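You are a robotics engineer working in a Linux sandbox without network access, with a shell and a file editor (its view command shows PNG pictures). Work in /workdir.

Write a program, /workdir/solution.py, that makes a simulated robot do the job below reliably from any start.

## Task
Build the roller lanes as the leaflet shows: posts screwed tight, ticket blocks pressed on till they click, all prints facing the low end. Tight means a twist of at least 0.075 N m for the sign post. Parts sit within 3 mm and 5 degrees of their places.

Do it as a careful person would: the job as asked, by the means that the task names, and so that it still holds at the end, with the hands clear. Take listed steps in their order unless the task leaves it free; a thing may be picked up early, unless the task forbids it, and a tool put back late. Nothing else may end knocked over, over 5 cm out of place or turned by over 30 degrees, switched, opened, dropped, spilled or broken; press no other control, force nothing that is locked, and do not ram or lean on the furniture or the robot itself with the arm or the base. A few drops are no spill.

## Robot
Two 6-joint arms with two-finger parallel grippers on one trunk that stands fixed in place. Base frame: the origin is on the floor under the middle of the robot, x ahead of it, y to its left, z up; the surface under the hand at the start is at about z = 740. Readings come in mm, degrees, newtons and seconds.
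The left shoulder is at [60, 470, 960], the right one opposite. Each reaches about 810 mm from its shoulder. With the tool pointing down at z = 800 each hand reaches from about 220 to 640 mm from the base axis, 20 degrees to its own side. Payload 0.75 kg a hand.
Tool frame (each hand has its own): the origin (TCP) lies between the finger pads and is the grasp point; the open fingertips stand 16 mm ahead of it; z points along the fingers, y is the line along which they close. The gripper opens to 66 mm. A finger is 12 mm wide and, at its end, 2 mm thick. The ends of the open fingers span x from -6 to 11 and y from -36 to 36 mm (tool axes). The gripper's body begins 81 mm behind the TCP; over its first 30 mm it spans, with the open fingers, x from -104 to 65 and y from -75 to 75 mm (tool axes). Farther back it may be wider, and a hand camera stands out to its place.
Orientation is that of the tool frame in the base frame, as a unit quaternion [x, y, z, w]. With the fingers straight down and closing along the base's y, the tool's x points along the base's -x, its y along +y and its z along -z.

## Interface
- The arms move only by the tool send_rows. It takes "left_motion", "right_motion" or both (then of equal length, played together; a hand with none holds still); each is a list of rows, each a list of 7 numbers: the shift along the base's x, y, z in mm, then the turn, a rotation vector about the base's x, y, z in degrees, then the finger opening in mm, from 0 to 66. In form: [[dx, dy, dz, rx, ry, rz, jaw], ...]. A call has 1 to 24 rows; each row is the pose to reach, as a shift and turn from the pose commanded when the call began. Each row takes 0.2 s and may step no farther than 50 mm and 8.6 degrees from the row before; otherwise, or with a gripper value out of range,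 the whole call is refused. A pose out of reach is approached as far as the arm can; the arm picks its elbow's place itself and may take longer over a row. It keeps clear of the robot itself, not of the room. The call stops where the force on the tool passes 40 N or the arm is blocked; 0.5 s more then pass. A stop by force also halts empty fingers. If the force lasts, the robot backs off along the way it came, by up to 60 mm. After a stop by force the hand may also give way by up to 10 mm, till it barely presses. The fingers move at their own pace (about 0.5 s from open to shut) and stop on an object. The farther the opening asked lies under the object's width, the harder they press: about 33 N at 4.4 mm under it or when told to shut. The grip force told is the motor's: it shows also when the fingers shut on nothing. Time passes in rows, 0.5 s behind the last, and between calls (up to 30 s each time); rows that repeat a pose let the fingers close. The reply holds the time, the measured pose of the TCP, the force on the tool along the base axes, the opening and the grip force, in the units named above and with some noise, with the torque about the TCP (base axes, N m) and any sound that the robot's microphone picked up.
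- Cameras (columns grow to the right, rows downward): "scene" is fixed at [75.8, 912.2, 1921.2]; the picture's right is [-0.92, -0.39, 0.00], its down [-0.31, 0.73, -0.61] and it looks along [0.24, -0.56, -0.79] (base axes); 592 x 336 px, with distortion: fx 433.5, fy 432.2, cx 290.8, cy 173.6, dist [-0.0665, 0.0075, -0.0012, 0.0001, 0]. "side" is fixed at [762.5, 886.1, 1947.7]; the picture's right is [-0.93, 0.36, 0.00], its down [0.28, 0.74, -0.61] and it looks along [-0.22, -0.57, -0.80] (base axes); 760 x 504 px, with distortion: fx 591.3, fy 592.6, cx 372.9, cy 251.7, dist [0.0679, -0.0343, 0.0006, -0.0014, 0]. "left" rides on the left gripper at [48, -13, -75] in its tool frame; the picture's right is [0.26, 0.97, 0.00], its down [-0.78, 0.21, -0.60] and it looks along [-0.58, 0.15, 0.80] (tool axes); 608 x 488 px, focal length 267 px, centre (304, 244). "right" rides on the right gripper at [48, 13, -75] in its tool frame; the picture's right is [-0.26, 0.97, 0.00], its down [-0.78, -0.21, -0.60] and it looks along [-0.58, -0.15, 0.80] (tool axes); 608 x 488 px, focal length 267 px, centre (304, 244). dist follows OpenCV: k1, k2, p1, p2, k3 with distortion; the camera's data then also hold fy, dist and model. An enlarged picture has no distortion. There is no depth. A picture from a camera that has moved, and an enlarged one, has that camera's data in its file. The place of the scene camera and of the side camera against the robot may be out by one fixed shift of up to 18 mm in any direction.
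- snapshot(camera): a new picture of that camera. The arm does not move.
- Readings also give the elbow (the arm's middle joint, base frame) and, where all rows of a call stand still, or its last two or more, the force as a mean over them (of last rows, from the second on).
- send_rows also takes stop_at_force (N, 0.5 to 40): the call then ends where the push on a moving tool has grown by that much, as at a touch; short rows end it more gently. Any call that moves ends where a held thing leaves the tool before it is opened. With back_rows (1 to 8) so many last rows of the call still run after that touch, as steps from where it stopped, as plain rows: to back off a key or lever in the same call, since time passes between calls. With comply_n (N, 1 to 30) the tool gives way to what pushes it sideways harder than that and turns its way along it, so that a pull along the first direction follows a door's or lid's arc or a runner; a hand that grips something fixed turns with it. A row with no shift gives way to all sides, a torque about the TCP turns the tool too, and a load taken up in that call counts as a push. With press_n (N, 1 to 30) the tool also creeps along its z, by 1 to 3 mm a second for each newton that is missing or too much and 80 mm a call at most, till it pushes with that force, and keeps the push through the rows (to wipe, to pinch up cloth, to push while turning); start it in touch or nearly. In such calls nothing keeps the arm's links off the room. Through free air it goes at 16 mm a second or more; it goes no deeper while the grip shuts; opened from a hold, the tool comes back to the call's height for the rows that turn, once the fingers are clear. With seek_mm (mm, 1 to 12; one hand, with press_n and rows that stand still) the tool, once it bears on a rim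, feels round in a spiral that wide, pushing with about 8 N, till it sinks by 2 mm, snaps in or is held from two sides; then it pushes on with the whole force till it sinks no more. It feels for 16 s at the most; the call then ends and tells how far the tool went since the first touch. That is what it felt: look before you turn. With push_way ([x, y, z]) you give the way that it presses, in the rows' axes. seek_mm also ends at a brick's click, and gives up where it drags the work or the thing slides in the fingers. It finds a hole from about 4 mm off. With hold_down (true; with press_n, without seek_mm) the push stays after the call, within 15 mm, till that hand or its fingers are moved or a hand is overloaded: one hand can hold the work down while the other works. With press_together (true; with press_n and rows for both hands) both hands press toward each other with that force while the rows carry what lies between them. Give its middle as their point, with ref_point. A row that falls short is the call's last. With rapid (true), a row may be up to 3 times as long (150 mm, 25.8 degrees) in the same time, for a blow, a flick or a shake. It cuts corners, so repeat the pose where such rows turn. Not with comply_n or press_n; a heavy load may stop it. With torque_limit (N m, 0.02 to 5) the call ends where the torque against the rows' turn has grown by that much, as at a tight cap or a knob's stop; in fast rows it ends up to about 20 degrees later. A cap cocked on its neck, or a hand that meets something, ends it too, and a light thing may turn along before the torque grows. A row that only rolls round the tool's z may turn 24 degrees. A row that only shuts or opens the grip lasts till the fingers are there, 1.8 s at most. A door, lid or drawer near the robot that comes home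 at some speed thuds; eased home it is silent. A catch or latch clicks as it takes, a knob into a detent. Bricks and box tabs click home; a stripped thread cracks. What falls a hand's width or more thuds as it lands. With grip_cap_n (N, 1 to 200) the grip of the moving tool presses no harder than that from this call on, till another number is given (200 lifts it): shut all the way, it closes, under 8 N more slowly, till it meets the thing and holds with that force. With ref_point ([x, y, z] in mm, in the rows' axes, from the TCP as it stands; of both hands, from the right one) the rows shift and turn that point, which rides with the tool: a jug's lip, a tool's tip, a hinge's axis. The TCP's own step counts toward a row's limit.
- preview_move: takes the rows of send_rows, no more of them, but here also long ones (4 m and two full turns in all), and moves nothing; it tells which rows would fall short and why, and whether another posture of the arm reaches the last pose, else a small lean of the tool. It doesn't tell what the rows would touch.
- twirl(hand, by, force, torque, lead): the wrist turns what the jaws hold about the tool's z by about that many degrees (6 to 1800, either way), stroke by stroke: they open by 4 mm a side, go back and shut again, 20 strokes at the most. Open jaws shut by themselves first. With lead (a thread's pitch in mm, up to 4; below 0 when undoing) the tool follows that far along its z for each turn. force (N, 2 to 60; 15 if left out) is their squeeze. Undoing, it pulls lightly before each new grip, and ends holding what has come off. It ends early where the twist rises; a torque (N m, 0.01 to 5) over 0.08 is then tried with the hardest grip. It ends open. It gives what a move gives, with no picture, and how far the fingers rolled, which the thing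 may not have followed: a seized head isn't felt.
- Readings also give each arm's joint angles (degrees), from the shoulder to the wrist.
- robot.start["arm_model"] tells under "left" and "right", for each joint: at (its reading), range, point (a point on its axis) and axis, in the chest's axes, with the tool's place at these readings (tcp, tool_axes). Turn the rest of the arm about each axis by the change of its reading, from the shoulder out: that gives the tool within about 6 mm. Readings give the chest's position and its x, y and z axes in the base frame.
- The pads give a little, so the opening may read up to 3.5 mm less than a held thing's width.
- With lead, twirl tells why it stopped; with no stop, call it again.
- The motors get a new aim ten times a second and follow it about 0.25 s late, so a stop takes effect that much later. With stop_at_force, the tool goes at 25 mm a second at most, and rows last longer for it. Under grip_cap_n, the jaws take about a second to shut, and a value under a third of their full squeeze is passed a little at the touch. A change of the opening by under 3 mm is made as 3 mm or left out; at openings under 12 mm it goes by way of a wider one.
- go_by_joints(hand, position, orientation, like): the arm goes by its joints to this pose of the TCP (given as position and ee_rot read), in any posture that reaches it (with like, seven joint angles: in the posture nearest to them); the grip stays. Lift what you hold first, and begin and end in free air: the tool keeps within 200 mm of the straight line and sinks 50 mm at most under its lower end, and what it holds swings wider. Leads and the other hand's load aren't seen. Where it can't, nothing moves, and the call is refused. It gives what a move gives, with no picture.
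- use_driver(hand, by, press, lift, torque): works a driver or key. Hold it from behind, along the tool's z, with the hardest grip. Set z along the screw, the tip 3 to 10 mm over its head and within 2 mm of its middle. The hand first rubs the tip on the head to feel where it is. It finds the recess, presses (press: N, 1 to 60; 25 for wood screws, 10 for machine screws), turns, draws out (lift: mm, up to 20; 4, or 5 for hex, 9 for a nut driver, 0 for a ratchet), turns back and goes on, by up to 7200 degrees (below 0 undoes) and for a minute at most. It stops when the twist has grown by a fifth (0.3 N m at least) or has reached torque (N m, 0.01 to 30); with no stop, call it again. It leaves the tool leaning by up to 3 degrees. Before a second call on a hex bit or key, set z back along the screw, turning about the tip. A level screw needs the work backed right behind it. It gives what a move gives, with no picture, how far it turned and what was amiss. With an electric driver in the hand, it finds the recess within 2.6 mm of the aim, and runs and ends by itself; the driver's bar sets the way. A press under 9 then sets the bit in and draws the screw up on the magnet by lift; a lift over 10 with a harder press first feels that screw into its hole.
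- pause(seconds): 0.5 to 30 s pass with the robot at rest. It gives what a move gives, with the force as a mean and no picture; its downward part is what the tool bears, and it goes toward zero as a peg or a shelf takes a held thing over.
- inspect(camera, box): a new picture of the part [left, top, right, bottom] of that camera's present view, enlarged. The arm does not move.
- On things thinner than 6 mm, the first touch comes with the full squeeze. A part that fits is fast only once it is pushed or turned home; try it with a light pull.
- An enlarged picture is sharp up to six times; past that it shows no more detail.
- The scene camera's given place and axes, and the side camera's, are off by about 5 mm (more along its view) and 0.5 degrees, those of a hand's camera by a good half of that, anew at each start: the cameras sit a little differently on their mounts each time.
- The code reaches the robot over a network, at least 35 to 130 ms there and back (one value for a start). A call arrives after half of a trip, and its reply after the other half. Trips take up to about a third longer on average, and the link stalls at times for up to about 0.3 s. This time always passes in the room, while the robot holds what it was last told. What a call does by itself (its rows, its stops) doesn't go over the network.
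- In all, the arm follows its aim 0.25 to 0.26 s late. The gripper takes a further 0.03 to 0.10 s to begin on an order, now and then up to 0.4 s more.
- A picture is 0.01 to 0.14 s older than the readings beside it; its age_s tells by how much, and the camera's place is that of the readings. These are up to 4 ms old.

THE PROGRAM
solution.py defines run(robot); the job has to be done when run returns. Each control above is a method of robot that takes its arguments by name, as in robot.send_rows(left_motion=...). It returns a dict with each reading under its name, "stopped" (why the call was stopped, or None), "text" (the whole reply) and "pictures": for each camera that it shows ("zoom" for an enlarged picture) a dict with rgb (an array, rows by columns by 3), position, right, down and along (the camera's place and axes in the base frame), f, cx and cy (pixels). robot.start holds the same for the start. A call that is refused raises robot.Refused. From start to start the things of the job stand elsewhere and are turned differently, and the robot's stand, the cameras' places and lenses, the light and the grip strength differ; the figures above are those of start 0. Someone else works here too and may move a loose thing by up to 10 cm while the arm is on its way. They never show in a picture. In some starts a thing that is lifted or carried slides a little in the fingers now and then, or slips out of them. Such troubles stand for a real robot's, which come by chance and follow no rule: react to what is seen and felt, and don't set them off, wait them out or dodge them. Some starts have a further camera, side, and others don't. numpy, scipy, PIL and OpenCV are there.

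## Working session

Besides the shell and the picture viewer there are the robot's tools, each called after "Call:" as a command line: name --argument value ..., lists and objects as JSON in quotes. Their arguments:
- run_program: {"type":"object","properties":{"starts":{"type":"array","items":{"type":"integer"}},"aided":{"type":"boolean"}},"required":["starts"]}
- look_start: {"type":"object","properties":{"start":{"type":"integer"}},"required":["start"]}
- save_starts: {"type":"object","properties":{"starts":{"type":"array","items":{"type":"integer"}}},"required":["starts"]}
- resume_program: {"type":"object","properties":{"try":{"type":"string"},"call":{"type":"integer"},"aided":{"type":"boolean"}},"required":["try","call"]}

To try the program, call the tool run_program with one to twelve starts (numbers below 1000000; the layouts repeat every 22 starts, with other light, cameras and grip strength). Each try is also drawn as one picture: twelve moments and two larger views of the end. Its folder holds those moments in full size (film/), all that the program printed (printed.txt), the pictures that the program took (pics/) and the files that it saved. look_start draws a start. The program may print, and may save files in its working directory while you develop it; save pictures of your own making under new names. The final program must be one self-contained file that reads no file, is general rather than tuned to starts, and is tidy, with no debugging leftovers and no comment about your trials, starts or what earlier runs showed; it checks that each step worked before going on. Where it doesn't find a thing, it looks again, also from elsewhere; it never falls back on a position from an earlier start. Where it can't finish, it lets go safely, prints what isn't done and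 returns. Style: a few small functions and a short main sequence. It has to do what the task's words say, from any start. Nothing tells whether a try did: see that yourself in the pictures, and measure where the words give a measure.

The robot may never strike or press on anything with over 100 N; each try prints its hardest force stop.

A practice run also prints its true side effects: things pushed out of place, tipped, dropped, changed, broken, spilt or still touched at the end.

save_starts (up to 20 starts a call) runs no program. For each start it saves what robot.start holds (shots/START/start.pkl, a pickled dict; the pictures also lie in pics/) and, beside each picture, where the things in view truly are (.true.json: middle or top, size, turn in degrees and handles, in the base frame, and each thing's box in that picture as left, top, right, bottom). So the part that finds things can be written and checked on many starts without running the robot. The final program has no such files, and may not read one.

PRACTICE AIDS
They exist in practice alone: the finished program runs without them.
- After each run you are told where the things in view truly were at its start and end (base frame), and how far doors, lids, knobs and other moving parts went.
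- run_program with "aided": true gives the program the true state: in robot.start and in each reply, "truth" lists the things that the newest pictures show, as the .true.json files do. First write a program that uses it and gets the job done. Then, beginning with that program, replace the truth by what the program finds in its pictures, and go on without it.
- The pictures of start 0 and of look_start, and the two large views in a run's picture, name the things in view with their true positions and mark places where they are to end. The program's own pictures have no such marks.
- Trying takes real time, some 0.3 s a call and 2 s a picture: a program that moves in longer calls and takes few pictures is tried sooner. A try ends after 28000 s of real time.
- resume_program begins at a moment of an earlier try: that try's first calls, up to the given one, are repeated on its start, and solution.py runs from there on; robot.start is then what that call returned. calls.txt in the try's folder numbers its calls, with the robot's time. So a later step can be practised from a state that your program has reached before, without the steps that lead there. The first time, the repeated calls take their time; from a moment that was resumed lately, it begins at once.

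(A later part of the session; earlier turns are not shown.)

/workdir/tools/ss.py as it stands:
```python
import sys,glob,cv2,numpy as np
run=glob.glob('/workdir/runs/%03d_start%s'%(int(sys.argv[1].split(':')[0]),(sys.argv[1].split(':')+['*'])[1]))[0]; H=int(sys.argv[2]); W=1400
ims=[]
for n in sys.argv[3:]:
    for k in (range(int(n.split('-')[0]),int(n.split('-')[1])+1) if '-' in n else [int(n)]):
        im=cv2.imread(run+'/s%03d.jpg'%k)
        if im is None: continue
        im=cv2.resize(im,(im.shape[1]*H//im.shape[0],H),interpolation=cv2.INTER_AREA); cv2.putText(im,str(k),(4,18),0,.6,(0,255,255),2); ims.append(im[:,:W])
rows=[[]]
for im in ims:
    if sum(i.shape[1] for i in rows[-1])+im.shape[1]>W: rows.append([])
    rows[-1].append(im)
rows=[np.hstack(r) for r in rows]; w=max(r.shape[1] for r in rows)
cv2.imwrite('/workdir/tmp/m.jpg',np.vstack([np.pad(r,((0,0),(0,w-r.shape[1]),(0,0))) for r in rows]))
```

```bash
cd /workdir && grep -v "^    \[s\|locate\|at grip\|shut F\|lifted F\|over \[" runs/028_start13/out.txt | cut -c1-150 | head -230
```

```text
stroke right 11 29.999999999999993
  fixture deck 0.76 84 [ 3.5   3.8   2.33 -0.12 -0.35  2.27] [0.96 0.84 0.85 0.25 0.19 0.48]
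  stroke 80 [-0.99  1.59  1.93] F [ -8.1 -12.7   2.3] M [0.26, -0.08, 0.1] w 13.7 32.8  
  stroke 160 [-0.77  1.54  0.2 ] F [ -9.2 -14.    3.2] M [0.24, -0.11, 0.1] w 13.3 32.8  
  stroke 240 [-1.67  1.38  0.26] F [-12.4 -15.4   4. ] M [0.19, 0.01, 0.13] w 13.7 32.9  
  stroke 320 [-1.81  1.72  0.38] F [-10.2 -14.6   2.8] M [0.22, 0.0, 0.1] w 13.7 32.7  
  stroke 400 [-1.61  1.55 -0.11] F [-12.  -17.1   4. ] M [0.26, 0.03, 0.09] w 13.3 32.9  
  stroke 480 [-2.26  1.64 -0.24] F [-10.3 -13.6   2.8] M [0.28, -0.06, 0.09] w 13.7 32.9  
  stroke 560 [-1.99  1.87 -0.06] F [ -7.8 -13.4   2.8] M [0.26, 0.03, 0.07] w 13.3 32.7  
  stroke 640 [-1.79  1.81 -0.16] F [ -7.7 -12.2   3.8] M [0.24, -0.01, 0.09] w 13.7 33.2  
  stroke 720 [-2.02  1.73  0.5 ] F [ -9.5 -14.7   2.9] M [0.36, -0.03, 0.08] w 13.3 32.9  
  stroke 800 [-1.71  1.66  0.58] F [-14.6 -18.3   6.6] M [0.22, 0.01, 0.09] w 13.7 33.0  
  stroke 880 [-2.8   1.82 -0.5 ] F [ -7.5 -13.    3.6] M [0.34, 0.0, 0.1] w 13.3 32.9  
  stroke 960 [-1.44  1.65  0.18] F [-12.  -16.7   5.2] M [0.23, -0.07, 0.14] w 13.7 33.1  
  stroke 1040 [-2.37  1.92 -0.3 ] F [-11.8 -14.8   5. ] M [0.34, 0.0, 0.11] w 13.3 33.4  
  stroke 1120 [-2.63  1.88  0.39] F [ -9.2 -13.9   3.3] M [0.32, 0.01, 0.16] w 13.3 33.0  
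  stroke 1200 [-2.24  1.82  0.36] F [-10.2 -15.6   3.9] M [0.24, 0.04, 0.14] w 13.3 32.7  
  stroke 1280 [-1.5   1.98  0.34] F [-10.8 -14.    5.2] M [0.16, -0.04, 0.1] w 13.3 33.1  
  stroke 1360 [-1.55  1.82  1.45] F [ -9.4 -14.5   3.1] M [0.38, 0.05, 0.13] w 13.3 33.3  
  stroke 1440 [-2.44  1.97  0.83] F [ -8.  -12.7   3.4] M [0.3, 0.0, 0.14] w 13.3 33.0  
  stroke 1520 [0.71 3.93 7.03] F [-11.  -17.8   1.3] M [0.3, 0.02, 0.15] w 13.7 33.0  
  stroke 1600 [-9.07  6.2  -1.38] F [ -1.3 -10.8   2.2] M [0.25, -0.11, 0.18] w 10.7 33.0  
  stroke 1680 [-8.23 10.06  7.54] F [ -8.1 -18.5  -0.1] M [0.19, -0.1, 0.16] w 10.3 32.7  
TROUBLE the fingers missed the post [('build', 1702), ('screw', 1536)]
== call 228 clock 423.4 real 268 stock
stroke right 13 29.999999999999993
  fixture deck 0.92 108 [-1.03  0.09  0.97 -0.27 -0.12  0.08] [0.6  0.4  0.47 0.15 0.11 0.23]
  stroke 96 [-0.07  0.51  0.94] F [-10.8 -14.5   2.3] M [0.14, -0.07, 0.27] w 13.7 32.9  
  stroke 192 [1.21 0.26 1.  ] F [-11.  -14.4   4. ] M [0.19, -0.05, 0.26] w 13.7 33.6  
  stroke 288 [1.22 0.23 0.23] F [-10.4 -15.1   2.1] M [0.21, -0.06, 0.25] w 13.7 33.1  
  stroke 384 [ 0.82  0.52 -1.04] F [ -9.5 -13.1   4.5] M [0.1, -0.05, 0.26] w 13.7 32.9  
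  stroke 480 [-1.33  0.59  2.05] F [-10.9 -14.6   2. ] M [0.23, -0.05, 0.24] w 13.7 33.4  
  stroke 576 [2.1  1.03 5.94] F [-13.3 -16.4  -0.3] M [0.36, -0.04, 0.23] w 13.8 32.7  
  stroke 672 [-0.47  1.65  2.91] F [-11.9 -15.9   1.3] M [0.19, 0.0, 0.24] w 13.7 33.1  
  stroke 768 [-1.91  1.8   0.39] F [-10.3 -15.6   3.6] M [0.18, -0.01, 0.24] w 13.7 33.4  
  stroke 864 [-2.11  2.08  0.9 ] F [-10.8 -14.5   2.6] M [0.18, 0.0, 0.23] w 13.7 32.5  
  stroke 960 [-2.23  2.04  0.29] F [-10.2 -15.3   4. ] M [0.21, 0.0, 0.28] w 13.7 33.0  
  stroke 1056 [-0.27  1.68  3.  ] F [-12.2 -15.9   0.8] M [0.19, -0.03, 0.25] w 13.7 32.7  
  stroke 1152 [-0.23  1.96  4.74] F [-11.8 -17.    2.7] M [0.2, -0.03, 0.23] w 13.7 33.1  
  stroke 1248 [-1.82  2.5   1.38] F [-10.7 -14.9   3.1] M [0.18, -0.03, 0.26] w 13.7 33.1  
  stroke 1344 [-2.95  2.4  -0.07] F [ -9.1 -15.1   3.2] M [0.16, -0.03, 0.23] w 13.7 33.2  
  stroke 1440 [-1.75  2.52  1.27] F [-10.  -15.4   2.8] M [0.17, -0.02, 0.25] w 13.7 32.8  
  stroke 1536 [-3.84  2.8   0.19] F [-11.3 -14.9   4.3] M [0.18, -0.03, 0.28] w 13.7 32.9  
  stroke 1632 [-2.13  2.67  0.57] F [-10.7 -16.7   3.8] M [0.16, -0.04, 0.25] w 13.7 33.3  
  stroke 1728 [-1.2   2.43  0.75] F [ -9.9 -15.3   2.3] M [0.15, -0.11, 0.24] w 13.7 33.3  
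  stroke 1824 [-2.17  2.78  1.21] F [ -9.  -14.8   3.1] M [0.15, -0.02, 0.23] w 13.7 33.6  
  stroke 1920 [-1.97  2.53  1.2 ] F [ -9.7 -15.3   3.3] M [0.17, -0.01, 0.25] w 13.7 33.5  
  stroke 2016 [-1.71  2.48  1.19] F [ -9.7 -15.6   3. ] M [0.15, 0.01, 0.22] w 13.7 33.4  
  stroke 2112 [-1.49  2.74  0.97] F [-10.1 -14.7   2.7] M [0.19, -0.04, 0.23] w 13.7 33.1  
== call 334 clock 656.3 real 423 post
plan post [ 453.82 -474.74  815.5 ] 0.6 right [0 0] [ -1.23  -0.71  76.34 170.76  45.76 -14.94]
  fixture holder 0.93 719 [ 0.07  0.08 -0.03  0.1  -0.39 -0.02] [0.06 0.11 0.14 0.05 0.04 0.03]
insert right 0.4
  held post 0.85 155 [-0.27 -0.42  0.55  0.04  0.6  -0.19] [0.19 0.08 0.26 0.15 0.18 0.76]
  fixture deck 0.88 291 [ 1.61 -0.03  0.8   0.07  0.01 -0.34] [0.12 0.07 0.31 0.11 0.11 0.05]
  entered 10.740578662353528 [ -2.68  -3.15 -10.74] [10.2  6.6 12.5]
  held post 0.93 180 [-0.91 -0.05  0.08 -0.24  4.06 -0.1 ] [0.19 0.07 0.21 0.15 0.13 0.76]
  fixture deck 0.91 257 [ 0.11  0.51  0.8  -0.3  -0.1  -0.06] [0.15 0.07 0.3  0.12 0.11 0.05]
  entered 4.539059568541347 [ 1.23  0.61 -4.54] [ 2.9  1.3 10.3]
  sunk 4.5 [ 1.23  0.61 -4.54] F [ 2.9  1.3 10.3] M [0.04, -0.22, 0.01] w 13.7 32.4  
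== call 372 clock 715.2 real 466 post
stroke right 22 9.999999999999975
  fixture deck 0.91 165 [ 1.16 -0.17  1.69 -0.64 -0.4  -0.07] [0.23 0.14 0.3  0.13 0.08 0.11]
  stroke 168 [ 0.65  0.13 -0.35] F [-12.4 -12.    2.9] M [0.3, -0.13, 0.06] w 13.7 33.2  
  stroke 336 [ 0.93 -0.61  0.52] F [-14.2 -12.6   3.5] M [0.32, -0.17, 0.06] w 13.7 32.9  
  stroke 504 [0.12 0.01 0.65] F [-15.  -13.4   3.8] M [0.31, -0.13, 0.1] w 13.5 33.4  
  stroke 672 [ 0.47 -0.84  1.08] F [-14.2 -12.2   4.7] M [0.15, 0.01, 0.01] w 13.5 33.3  
  stroke 840 [ 0.62 -1.01  1.65] F [-10.7 -11.1   1.6] M [0.3, -0.13, 0.04] w 13.7 32.9  
  stroke 1008 [-0.35  0.18  0.67] F [-13.1 -12.8   0.9] M [0.34, -0.19, 0.08] w 13.7 32.6  
  stroke 1176 [-0.68  0.23  1.87] F [-14.2 -13.8   2.2] M [0.23, -0.12, 0.2] w 13.7 32.9  
  stroke 1344 [ 1.95 -2.62  3.64] F [-13.9 -10.3  -1.4] M [0.21, -0.23, 0.17] w 13.7 33.4  
  stroke 1512 [ 1.43 -1.57  3.32] F [-12.  -11.4  -0.4] M [0.27, -0.16, 0.15] w 13.7 32.8  
== call 432 clock 848.8 real 570 post
plan rail [ 427.55 -257.72  783.75] 2.7 right [0 0] [   0.    -81.33   46.49 -122.05 -122.05  -10.68]
  fixture holder 0.88 469 [-0.32  0.57  0.31  0.33 -0.07 -0.02] [0.06 0.08 0.19 0.13 0.1  0.04]
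insert right 0.7
  held rail 0.73 351 [ 1.23  1.59 -0.87  1.53 -0.97 -0.11] [0.09 0.04 0.08 0.07 0.19 0.08]
  fixture deck 0.56 31 [ 0.99  0.67  1.36  0.05  0.17 -1.25] [0.32 0.32 0.72 0.41 0.53 0.27]
  entered 12.176384486516667 [ -0.    -1.21 -12.18] [ -5.5 -13.5   5.4]
  held rail 0.78 376 [ 0.04 -0.21 -0.16 -1.09 -0.19 -0.14] [0.08 0.04 0.08 0.07 0.2  0.08]
  fixture deck 0.90 92 [-1.7  -0.25  0.38 -0.36 -0.19  1.54] [0.19 0.23 0.62 0.38 0.44 0.16]
  entered 6.789357980436762 [ 0.9   0.82 -6.79] [ 6.1 10.5  0.9]
  sunk 1.7 [ 0.6   0.11 -1.66] F [ 7.6 15.8 14.1] M [-0.11, 0.16, -0.06] w 15.3 33.0  
== call 476 clock 919.5 real 631 rail
plan rail [ 424.95 -307.34  783.75] 0.5 right [0 0] [   0.    -33.5    27.   -127.28  127.28    0.  ]
  fixture holder 0.85 755 [-1.08 -0.19  0.51  0.4  -0.19  0.16] [0.05 0.06 0.12 0.05 0.06 0.02]
insert right 0.3
  held rail 0.68 316 [-0.24 -0.34  0.   -0.25 -0.53 -0.27] [0.03 0.03 0.06 0.07 0.1  0.05]
  fixture deck 0.85 206 [-0.71 -0.39  1.93  0.08  0.07 -0.31] [0.09 0.09 0.1  0.09 0.1  0.06]
  entered 2.2271143292118722 [ 0.22  0.81 -2.23] [-2.2 -5.6  3. ]
  sunk -0.8 [0.5  0.37 0.77] F [-1.  -4.9 11.7] M [0.41, -0.35, 0.07] w 15.3 32.5  
== call 503 clock 963.2 real 670 rail
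plan rail [ 421.92 -356.16  783.75] 0.4 right [0 0] [   0.     14.5    32.   -127.28  127.28    0.  ]
  fixture holder 0.87 375 [ 0.46 -0.3  -0.26  0.17 -0.31 -0.05] [0.04 0.12 0.14 0.08 0.04 0.04]
insert right 0.2
  held rail 0.80 353 [-0.38 -1.05 -0.29 -1.33 -1.27 -0.35] [0.04 0.03 0.08 0.06 0.11 0.04]
  fixture deck 0.83 129 [ 1.02 -0.3   0.62  0.26 -0.08 -0.16] [0.2  0.21 0.31 0.27 0.19 0.2 ]
  entered 6.757214761324462 [-1.12 -0.29 -6.76] [2.5 2.3 0.5]
  sunk -0.4 [-1.14 -0.51  0.35] F [ 4.9  4.9 19.1] M [0.1, 0.4, -0.04] w 15.3 33.2  
== call 531 clock 1006.0 real 706 rail
plan roller [460.61 138.95 753.67] 1.5 left [0 0] [ -4.11   0.     8.92 179.32   0.    15.69]
  part roller 0.94 92 [ 0.78  0.77  2.66  0.06 -0.53 -0.32] [0.1  0.09 0.46 1.49 0.89 0.19]
insert left 1.2
  held roller 0.83 230 [ 0.32 -0.05  0.42 -0.03  0.   -0.05] [0.03 0.11 0.09 0.76 0.18 0.14]
  fixture deck 0.86 483 [-0.23 -0.63  1.74 -0.52 -0.18  0.11] [0.05 0.07 0.14 0.08 0.05 0.04]
  entered 14.94020873326383 [  3.03  -2.02 -14.94] [-4.6  8.   5.3]
  sunk -0.1 [-0.01 -1.3   0.12] F [-1.6  3.1 13.7] M [-0.36, -0.06, -0.11] w 20.4 32.5  
== call 562 clock 1058.8 real 754 roller
plan roller [492.51 308.31 755.3 ] 4.8 left [0 0] [ 21.8    0.    13.24 179.32  -0.   -15.69]
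  part roller 0.92 84 [-0.89 -0.6   1.04  0.04 -0.04  0.28] [0.47 0.12 0.71 1.49 0.52 0.2 ]
hand over inf 2.1959774596363384 [ 350.     15.    985.     20.58 -116.69   65.95] [ -19.5    11.26   -6.5    -0.     90.   -155.88]
  part roller 0.72 65 [ 1.02  2.55 -2.79  1.63  3.53 -5.23] [0.87 0.7  0.15 1.92 0.55 2.31]
  has it F [-5.2 -6.1  1.3] M [0.01, 0.09, 0.17] w 19.8 33.2  
insert right 0.8
  held roller 0.57 146 [ 0.38 -0.26 -0.52  0.07  0.34  0.59] [0.09 0.19 0.28 0.75 0.2  0.08]
  fixture deck 0.85 453 [ 0.34  0.77  2.25 -0.23  0.29  0.02] [0.06 0.11 0.25 0.07 0.06 0.04]
  entered 15.055578625761314 [  2.34  -1.42 -15.06] [-2.3 -1.5  2.3]
  sunk 4.8 [ 1.6  -3.03 -4.77] F [-3.  -3.7 16.4] M [0.21, -0.27, 0.03] w 19.5 33.0  
  held roller 0.92 230 [-0.75 -1.    5.17  0.38 -0.46 -1.02] [0.07 0.18 0.21 0.73 0.15 0.07]
  fixture deck 0.86 502 [ 0.06  0.85  1.11 -0.07  0.13  0.15] [0.06 0.13 0.23 0.1  0.05 0.04]
  entered 18.027374767609444 [  2.89   1.7  -18.03] [1.8 1.6 2.9]
  sunk 0.9 [ 1.1   0.16 -0.92] F [ 3.9  5.6 12.1] M [0.17, -0.08, -0.05] w 19.5 33.0  
== call 618 clock 1160.0 real 863 roller
plan roller [416.24 190.02 755.  ] 1.0 left [0 0] [ -4.11   0.     8.92 179.32   0.    15.69]
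  part roller 0.86 83 [-1.2  -0.46  2.03  0.2  -0.3   0.28] [0.11 0.08 0.5  1.48 0.98 0.19]
insert left 0.8
  held roller 0.82 230 [-0.23 -0.95  1.11  0.14  0.18 -0.33] [0.03 0.11 0.09 0.75 0.19 0.14]
  fixture deck 0.70 612 [ 0.01 -1.26  0.5  -0.48 -0.07  0.04] [0.03 0.03 0.1  0.05 0.05 0.02]
  entered 12.63601944900904 [  0.37  -1.4  -12.64] [-2.9  4.2  1.7]
  sunk 0.9 [ 0.1   0.3  -0.93] F [-1.5  2.6 12.7] M [-0.42, -0.14, -0.05] w 20.4 32.7  
== call 650 clock 1216.4 real 912 roller
plan roller [326.56 396.34 751.47] 4.7 left [0 0] [   8.02    0.      5.67   -0.   -140.     -0.  ]
  part roller 0.95 95 [ 0.69 -1.52  0.22 -0.31 -3.78 -1.34] [0.29 0.1  0.69 1.47 0.7  0.2 ]
hand over inf 1.499643640650453 [ 270.     15.    985.     23.46 -133.07   53.88] [-19.5  -12.56  -3.36   0.   109.58 142.8 ]
  part roller 0.90 78 [-2.69  0.32  1.39  0.47 -1.43  1.22] [0.23 0.61 0.3  2.9  0.32 0.67]
  has it F [-3.3 -6.8  1.9] M [0.08, 0.06, -0.05] w 20.6 33.4  
insert right 0.2
  held roller 0.89 223 [-0.71  0.24  0.57 -0.07 -0.28 -0.34] [0.08 0.17 0.21 0.74 0.14 0.07]
  fixture deck 0.75 987 [ 0.4  -0.48  2.   -0.15  0.43 -0.06] [0.03 0.04 0.09 0.05 0.03 0.02]
  entered 14.839950159459477 [  3.1    0.22 -14.84] [-0.4 -1.6  4.1]
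  sunk 0.7 [ 0.66  1.46 -0.72] F [-3.4 -4.  17. ] M [0.23, -0.14, -0.03] w 20.4 32.6  
== call 692 clock 1294.0 real 989 roller
plan roller [359.57 146.42 754.46] 0.8 left [0 0] [  2.5   0.    9.5   0.  180.    0. ]
  part roller 0.81 88 [ 1.03  0.59  3.2  -0.18  0.21  0.34] [0.14 0.09 0.47 1.48 0.63 0.18]
insert left 0.6
  held roller 0.89 279 [ 0.16 -1.29  1.42  0.07 -0.06 -0.18] [0.02 0.1  0.09 0.74 0.1  0.05]
  fixture deck 0.67 488 [ 0.52  0.56  2.6  -0.04 -0.63 -0.19] [0.05 0.03 0.1  0.05 0.08 0.03]
  entered 13.742148627770007 [  1.46  -2.54 -13.74] [ 0.7 -1.7  2.3]
  sunk -0.7 [-0.02 -0.16  0.72] F [  6.6 -10.3  13.9] M [0.18, 0.1, 0.15] w 20.4 32.7  
== call 718 clock 1339.5 real 1033 roller
plan roller [470.35 440.81 750.32] 1.9 left [0 0] [ -5.6    0.     8.07 177.27   0.    31.26]
  part roller 0.82 80 [-0.38 -0.09 -1.43  0.09 -0.08  0.72] [0.17 0.09 0.46 1.49 1.19 0.21]
insert left 1.4
  held roller 0.78 221 [-0.84 -0.36  2.93 -0.19  0.85  0.76] [0.07 0.11 0.08 0.72 0.27 0.26]
  fixture deck 0.69 775 [-0.27  0.49  1.06 -0.69 -0.11 -0.18] [0.03 0.04 0.06 0.05 0.04 0.02]
  entered 8.818663154130377 [-0.35 -4.51 -8.82] [  8.2 -11.4   3.2]
  sunk 0.4 [-0.27  0.92 -0.35] F [  6.6 -10.8  17.3] M [0.14, 0.03, -0.02] w 20.2 32.7  
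== call 745 clock 1385.0 real 1084 roller
plan roller [532.51 156.35 750.74] 1.9 left [0 0] [ -4.72   0.    12.37 179.32   0.    15.69]
  part roller 0.91 83 [ 0.64  2.38 -0.69  0.18 -0.95 -0.03] [0.12 0.09 0.59 1.47 1.02 0.2 ]
insert left 0.4
  held roller 0.31 93 [ 0.6  -0.33 -5.98  0.05  1.43  0.34] [0.05 0.19 0.29 0.75 0.5  0.2 ]
  fixture deck 0.76 732 [-0.26 -0.23  1.64  0.18 -0.39  0.07] [0.04 0.03 0.07 0.04 0.06 0.02]
  entered 21.13561839564977 [  1.09   2.02 -21.14] [-5.5 10.2  5.9]
  held roller 0.29 92 [-1.24 -0.02 -3.8  -0.1   1.79  0.22] [0.04 0.13 0.23 0.77 0.25 0.17]
  fixture deck 0.69 663 [-0.04  0.15  1.76  0.3  -0.31 -0.01] [0.03 0.02 0.07 0.04 0.04 0.02]
  entered 20.338507450257225 [  0.34  -0.47 -20.34] [0.3 0.8 8. ]
  sunk 11.3 [ -3.86   0.22 -11.3 ] F [ 4.1 -5.  14.5] M [-0.1, -0.23, 0.08] w 20.4 33.0  
  held roller 0.19 59 [ 3.44 -0.22  5.18  0.01  4.67  0.44] [0.23 0.3  1.11 0.79 0.86 0.28]
  fixture deck 0.61 510 [ 1.    0.19  1.91  0.18 -0.51  0.08] [0.04 0.02 0.08 0.05 0.06 0.03]
  entered 12.604783444976874 [  1.33  -1.36 -12.6 ] [-2.7  2.2  2.1]
  sunk 8.9 [ 0.58  2.68 -8.88] F [ 2.4 -3.6 15.6] M [-0.17, -0.04, 0.04] w 20.4 32.7  
  held roller 0.30 69 [ -4.06  -0.85  -1.45   0.2  -14.51   0.38] [0.15 0.15 0.4  0.78 1.   0.2 ]
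  fixture deck 0.68 475 [-0.2  -0.19  1.49  0.14 -0.15 -0.14] [0.05 0.03 0.09 0.04 0.07 0.04]
  entered 19.29823954079768 [  3.14  -0.57 -19.3 ] [ 2.6 -2.5  2. ]
  sunk 3.6 [ 1.92  0.15 -3.62] F [ 4.9 -6.5  9.9] M [0.04, 0.03, -0.02] w 20.4 33.3  
  held roller 0.57 137 [ 0.78 -1.39  4.66  0.12 -6.42  0.74] [0.1  0.13 0.19 0.75 0.49 0.26]
  fixture deck 0.72 755 [ 0.23  0.81  1.54 -0.27 -0.37  0.12] [0.03 0.02 0.05 0.03 0.05 0.02]
  entered 17.311585569665 [  1.02  -1.41 -17.31] [-2.2  1.   1.9]
  sunk -1.7 [ 2.   -1.38  1.69] F [-0.9  1.4  6.2] M [0.0, -0.31, 0.03] w 20.4 33.3  
== call 821 clock 1499.7 real 1255 roller
plan roller [611.75 137.15 750.55] 3.4 left [0 8] [ -4.72   3.2   11.95 164.42   1.89  14.38]
  part roller 0.87 80 [ 0.3   0.1  -1.11  0.07 -0.37  0.91] [0.12 0.3  0.54 1.49 0.96 0.56]
  held roller 0.78 74 [ 0.53 -0.35  0.36  0.13 -0.04 -0.05] [0.12 0.19 0.29 0.76 0.59 0.21]
insert left 0.9
  held roller 0.79 216 [-0.   -0.09 -0.16 -0.03  0.09  0.03] [0.04 0.17 0.1  0.75 0.21 0.14]
  fixture deck 0.67 880 [-1.08 -0.65  1.13  0.09 -0.13 -0.08] [0.03 0.03 0.07 0.04 0.04 0.02]
  entered 16.90658476554279 [  2.04  -2.6  -16.91] [-3.6  5.9  1.7]
  sunk 1.2 [ 0.1  -0.48 -1.21] F [  6.8 -15.2  11.4] M [0.26, 0.06, 0.03] w 20.4 33.2  
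== call 854 clock 1560.0 real 1326 roller
  part yellow block 0.90 206 [-0.27  5.87 -6.73  1.78  0.02 -0.03] [0.09 0.27 0.31 0.15 0.37 0.3 ]
  marks [ 2.  0. -2.  0.]
plan yellow block [606.89 335.3  742.84] 5.1 left [15  0] [-22.37  14.4   16.    89.75   7.85   7.85]
  part yellow block 1.00 117 [ 0.39 -3.75  2.64 -3.26 -0.   -0.29] [0.12 0.08 0.42 0.55 1.24 0.21]
  held yellow block 1.00 109 [ 1.51 -0.51  1.43 -0.17 -0.04  1.21] [0.22 0.11 0.26 0.65 0.75 0.18]
hand over inf 1.2497737419799946 [270.    15.   985.   126.97  46.21 -53.88] [  15.5    0.    32.  -180.     0.     0. ]
  part yellow block 0.86 87 [-1.9   1.96  0.13  0.95  0.08  0.12] [0.44 0.64 0.14 0.43 0.32 0.39]
  has it F [ 0.7 -0.6  3.5] M [0.02, -0.01, 0.01] w 16.9 32.7  
insert right 0.3
  held yellow block 0.85 140 [-1.52  0.97  0.55 -0.32  2.49 -0.21] [0.15 0.12 0.3  0.29 0.21 0.18]
  fixture deck 0.73 579 [-0.15 -1.29  0.82 -0.29  0.06  0.17] [0.08 0.03 0.1  0.03 0.06 0.04]
  entered 6.212236071001485 [ 0.36 -0.35 -6.21] [1.5 1.9 3.5]
  sunk -0.2 [-0.76 -0.04  0.21] F [ 1.6  3.3 12. ] M [0.26, 0.2, -0.04] w 16.8 33.2  
== call 899 clock 1646.4 real 1406 yellow block
  fixture deck 0.65 313 [ 0.61  0.71  0.95 -0.05 -0.74  0.11] [0.1  0.08 0.23 0.11 0.09 0.04]
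  touch 0.6341622298762104
  press 9 [-0.26  2.13 -0.4 ] F [-3.2  7.2 18.1] M [-0.09, -0.12, -0.03] w 0.0 23.6  
    <911> heard: snap
  press 12 [0.04 1.79 0.78] F [-3.5  8.5 22.1] M [-0.04, -0.02, 0.01] w 0.0 24.3  heard: snap
== call 914 clock 1675.4 real 1439 yellow block
  part orange block 0.88 213 [-2.09 -3.24 -2.59 -0.53  0.26 -0.12] [0.08 0.3  0.29 0.14 0.34 0.31]
  marks [ 1.  1. -1. -1.]
  part orange block 0.94 235 [-2.54  2.08 -1.83  0.28  1.66  0.37] [0.13 0.2  0.18 0.14 0.16 0.16]
  marks [ 2.  0. -2.  0.]
plan orange block [279.69 144.94 746.54] 3.5 left [0 0] [ -15.5    11.     16.     -0.    127.28 -127.28]
  part orange block 0.94 92 [ 0.9  -2.78  1.14  0.13 -0.84 -0.87] [0.2  0.16 0.48 1.   0.48 0.26]
hand over inf 1.250275965952687 [ 270.     15.    985.     -0.   -139.76   63.01] [  21.85    0.     31.44   -0.   -170.     -0.  ]
  part orange block 0.94 74 [-2.35  1.4  -1.65 -0.13 -0.53 -0.33] [0.4  0.28 0.4  0.65 1.9  1.12]
  has it F [-2.6 -5.5  1.9] M [-0.02, 0.16, 0.23] w 16.8 33.2  
hand over inf 3.1006700164941994 [270.   -15.   985.   -96.06 -80.6  -11.33] [-29.     2.5   16.   -69.28  69.28 -69.28]
  part orange block 0.89 54 [-0.02  3.79 -1.28  0.5   1.59  2.85] [0.78 0.22 0.69 0.71 0.54 0.59]
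  has it F [-4.3  7.   0.7] M [-0.02, 0.04, -0.08] w 31.2 33.2  
hand over inf 0.782960642823528 [ 270.     15.    985.     23.46 -133.07   53.88] [  -1.42    0.     27.34 -179.32    0.     15.69]
  part orange block 0.89 57 [ 1.69 -4.53 -0.01  1.13 -3.74 -1.95] [0.71 0.9  0.41 0.6  0.36 0.59]
  has it F [-4.9 -6.6  0.4] M [0.13, 0.06, -0.06] w 17.4 32.8  
TROUBLE the orange block can't be set down in this grip [('build', 1704), ('install', 1454)]
== call 1001 clock 1833.0 real 1592 stock
insert right 0.3
  held orange block 0.80 238 [-0.03  0.25 -1.54 -0.18  0.82  0.28] [0.04 0.05 0.14 0.1  0.08 0.07]
  fixture deck 0.75 473 [-0.12  1.05  2.69  0.32  0.05 -0.15] [0.07 0.04 0.1  0.04 0.04 0.03]
```

```bash
cd /workdir && grep -v "^    \[s\|locate\|at grip\|over \[" runs/028_start13/out.txt | cut -c1-150 | sed -n '/call 1001/,$p' | head -70; ls runs/028_start13/film
```

```text
== call 1001 clock 1833.0 real 1592 stock
insert right 0.3
  held orange block 0.80 238 [-0.03  0.25 -1.54 -0.18  0.82  0.28] [0.04 0.05 0.14 0.1  0.08 0.07]
  fixture deck 0.75 473 [-0.12  1.05  2.69  0.32  0.05 -0.15] [0.07 0.04 0.1  0.04 0.04 0.03]
  entered 4.293613215972869 [ 0.8   1.49 -4.29] [ 0.5 -0.3  3.3]
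  sunk 0.9 [ 0.55  1.13 -0.93] F [-1.1 -2.3 14.4] M [0.13, -0.16, -0.03] w 17.4 33.3  
== call 1017 clock 1857.9 real 1634 orange block
  fixture deck 0.68 353 [0.25 0.33 0.75 0.43 0.02 0.1 ] [0.1  0.08 0.22 0.09 0.09 0.04]
  touch 1.962274435228096
    <1026> heard: snap
  press 9 [-0.86  0.61 -1.17] F [ 3.4  3.8 21.8] M [-0.21, 0.13, -0.01] w 0.0 24.9  heard: snap
== call 1029 clock 1877.6 real 1662 orange block
plan stop [ 380.87 -440.08  774.  ] 0.6 right [0 0] [  -2.5    0.    49.  -180.     0.     0. ]
  fixture holder 0.95 377 [ 0.06 -0.36 -0.96  0.23 -0.33  0.18] [0.05 0.14 0.16 0.06 0.06 0.04]
  shut F [0.  0.  6.6] M [-0.03, 0.13, -0.04] w 7.8 32.5  
  lifted F [-0.6 -0.4 -5.8] M [0.0, -0.17, 0.04] w 7.8 32.7  
insert right 0.3
  held stop 0.85 205 [ 0.18  1.1  -1.37  1.1   0.01  0.11] [0.04 0.08 0.4  0.06 0.17 0.09]
  fixture deck 0.60 745 [-1.41 -0.22  0.75  0.63 -0.27 -0.1 ] [0.05 0.05 0.11 0.07 0.08 0.04]
  entered 35.79207978423892 [  1.99   4.1  -35.79] [-0.6 -1.7  1.4]
  sunk 3.4 [ 0.18  0.49 -3.36] F [ 2.7  6.6 18.2] M [-0.21, 0.23, 0.0] w 7.8 32.9  
  held stop 0.83 194 [ 0.13  0.09 -1.28 -0.47 -0.67 -0.07] [0.04 0.08 0.42 0.06 0.17 0.09]
  fixture deck 0.62 688 [0.94 0.51 1.02 0.89 0.67 0.13] [0.06 0.04 0.1  0.07 0.08 0.03]
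  entered 46.40601032967993 [  1.29  -0.05 -46.41] [2.4 4.4 2.7]
  sunk 6.8 [ 0.27 -2.24 -6.77] F [-1.  -2.3 12.8] M [0.24, -0.07, -0.02] w 7.8 32.8  
  held stop 0.83 229 [  1.41  -0.09   2.87  -0.31 -10.38   0.05] [0.12 0.07 0.45 0.06 0.21 0.08]
  fixture deck 0.65 746 [0.13 0.03 1.17 0.69 0.42 0.12] [0.05 0.04 0.1  0.06 0.07 0.03]
  entered 39.84747653269096 [  1.7    1.5  -39.85] [-3.1 -8.1  1.4]
  sunk 4.1 [ 0.52 -0.87 -4.12] F [ -5.7 -11.3  14.7] M [0.2, -0.1, 0.0] w 7.8 32.6  
  held stop 0.87 239 [ 0.   -0.03  0.05 -0.07  0.21  0.01] [0.1  0.06 0.41 0.05 0.23 0.08]
  fixture deck 0.68 850 [-0.3   0.07  1.37  0.51  0.4   0.13] [0.04 0.04 0.08 0.06 0.06 0.03]
  entered 43.35969024879887 [  0.97  -0.5  -43.36] [ -5.9 -12.3  -0.1]
  sunk 7.0 [ 0.29 -3.06 -7.  ] F [ -3.8 -10.2   7. ] M [0.38, -0.06, 0.03] w 7.9 33.0  
  held stop 0.88 270 [  1.17  -0.17  -0.88  -0.24 -12.04   0.27] [0.17 0.07 0.44 0.06 0.4  0.09]
  fixture deck 0.69 910 [ 0.07 -0.    1.42  0.52  0.41 -0.04] [0.04 0.04 0.08 0.05 0.06 0.02]
  entered 41.903844824270664 [ 13.62  18.52 -41.9 ] [1.1 4.6 8.1]
    <1119> right hand out of reach, approached as far as the arm can: row 2 (row 2: joint 2 at its end (1 is at the shoulder); short by 4.0 mm and 1.0
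  sunk 5.2 [10.74  7.77 -5.19] F [-5.1 -5.9  7.1] M [0.32, -0.1, 0.03] w 7.6 32.7  right hand out of reach, approached as far as the arm can: row 2 (r
TROUBLE the stop doesn't go in [('build', 1704), ('install', 1456), ('insert', 1373)]
== call 1154 clock 2093.4 real 1984 stock
insert right 0.6
  held stop 0.43 146 [10.33  0.17 -8.45  0.51 -4.39  0.82] [1.38 0.12 0.6  0.19 1.27 0.29]
  fixture deck 0.52 507 [-0.59 -0.39  4.6  -1.28  0.78  0.25] [0.06 0.08 0.13 0.11 0.09 0.04]
  entered 42.675703134561786 [  2.3    1.05 -42.68] [0.9 1.4 2.6]
  sunk 7.6 [-1.17 -2.6  -7.6 ] F [ 4.3  3.8 13.3] M [0.0, -0.1, -0.06] w 7.6 32.8  
  held stop 0.43 145 [ 2.    0.9  -3.47  0.57 -2.86 -0.06] [0.37 0.13 0.46 0.1  0.89 0.23]
  fixture deck 0.43 404 [-4.1   0.91  2.38  1.62 -0.24 -0.74] [0.08 0.07 0.14 0.09 0.12 0.06]
  entered 37.949104762937395 [  1.48   2.59 -37.95] [0.6 1.7 2.8]
  sunk 19.4 [ -3.8   -5.33 -19.37] F [-2.1 -3.5 15.9] M [0.26, -0.05, -0.12] w 7.6 33.1  
  held stop 0.55 204 [-6.01 -0.02  6.57  1.   -1.97 -0.04] [0.59 0.2  1.13 0.2  1.73 0.27]
  fixture deck 0.40 371 [-0.53  0.35  2.26  1.75  0.07  0.03] [0.09 0.09 0.16 0.09 0.15 0.07]
TROUBLE the deck is not where it was [('build', 1704), ('install', 1456), ('insert', 1356), ('sight_fixture', 1217)]
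== call 1215 clock 2195.2 real 2091 stock
hand over inf 3.302413558423391 [270.   -15.   985.   -96.06 -80.6  -11.33] [ 32.44  14.01  30.    89.   -15.69 -15.69]
  part stop 0.35 45 [-8.01  9.86  0.06  2.21  1.38 -5.09] [1.05 1.14 1.06 0.93 0.7  0.64]
TROUBLE the stop is not where it was [('build', 1704), ('install', 1452), ('hand_over', 1324), ('sight_part', 1230)]
GAVE UP
00_0s.png
01_50s.png
02_129s.png
03_213s.png
04_334s.png
05_526s.png
06_807s.png
07_994s.png
08_1226s.png
09_1509s.png
10_1865s.png
11_2205s.png
```

View /workdir/runs/028_start13/film.png

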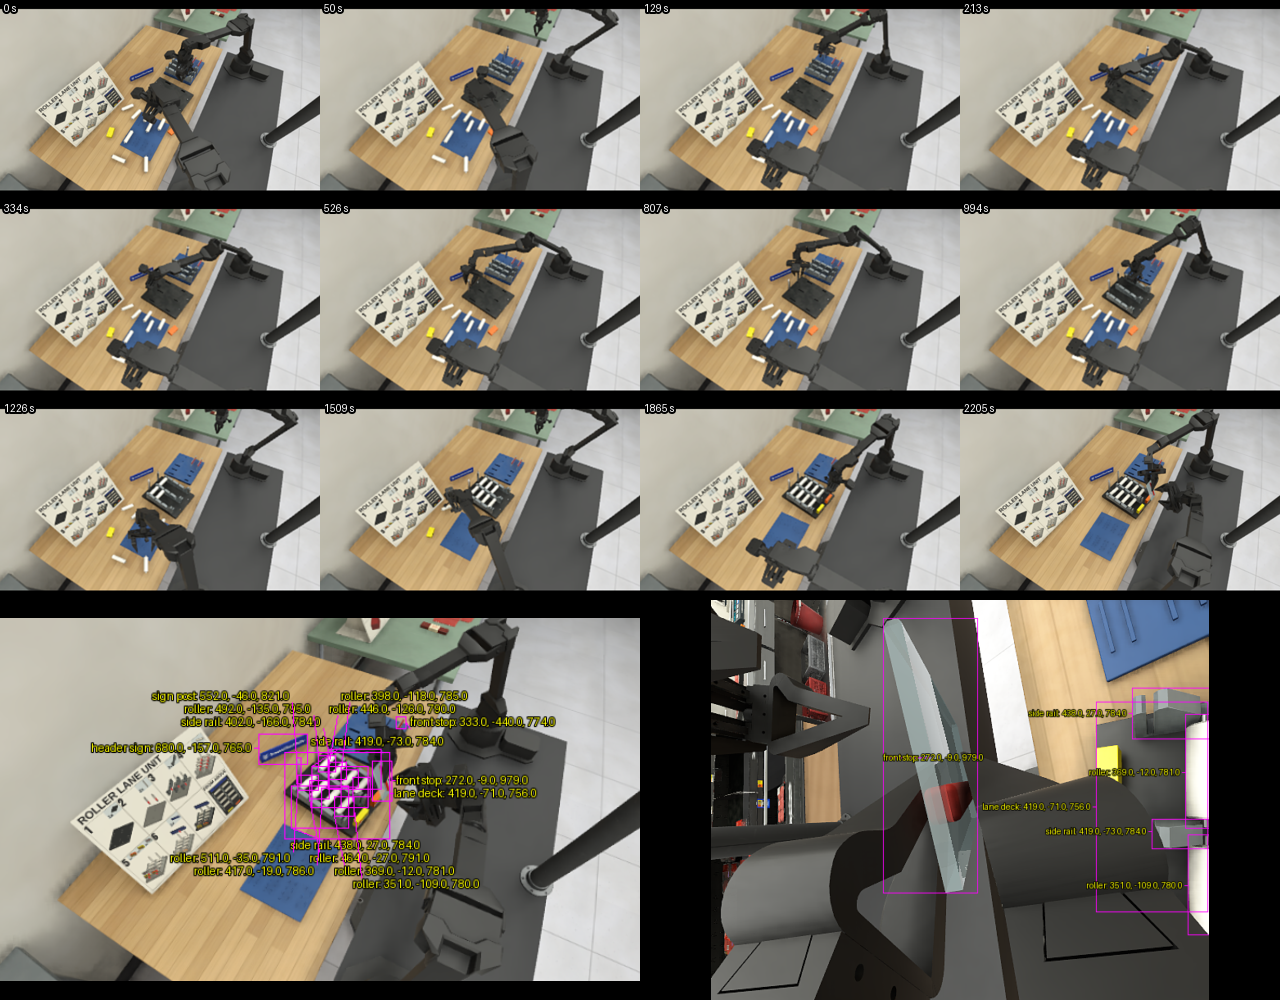

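```bash
cd /workdir && grep -A1 "fixture deck 0.76 84\|fixture deck 0.56 31\|held roller 0.31\|held roller 0.57 146\|held stop 0.85\|held stop 0.83 229\|held post 0.85\|fixture deck 0.88 291" runs/028_start13/out.txt | cut -c1-60 | paste - - - | cut -c1-120
```

```text
  fixture deck 0.76 84 [ 3.5   3.8   2.33 -0.12 -0.35  2.27]	    [s001]	--
  held post 0.85 155 [-0.27 -0.42  0.55  0.04  0.6  -0.19] [	    [s006]	  fixture deck 0.88 291 [ 1.61 -0.03  0.8   0.07
    [s007]	--	  fixture deck 0.56 31 [ 0.99  0.67  1.36  0.05  0.17 -1.25]
    [s014]	--	  held roller 0.57 146 [ 0.38 -0.26 -0.52  0.07  0.34  0.59]
    [s029]	--	  held roller 0.31 93 [ 0.6  -0.33 -5.98  0.05  1.43  0.34] 
    [s048]	--	  held stop 0.85 205 [ 0.18  1.1  -1.37  1.1   0.01  0.11] [
    [s085]	--	  held stop 0.83 229 [  1.41  -0.09   2.87  -0.31 -10.38   0
    [s091]		
```

```bash
cd /workdir && python3 tools/ss.py 28 280 1 14 6 29 48 85 86 87
```

```text
(no output)
```

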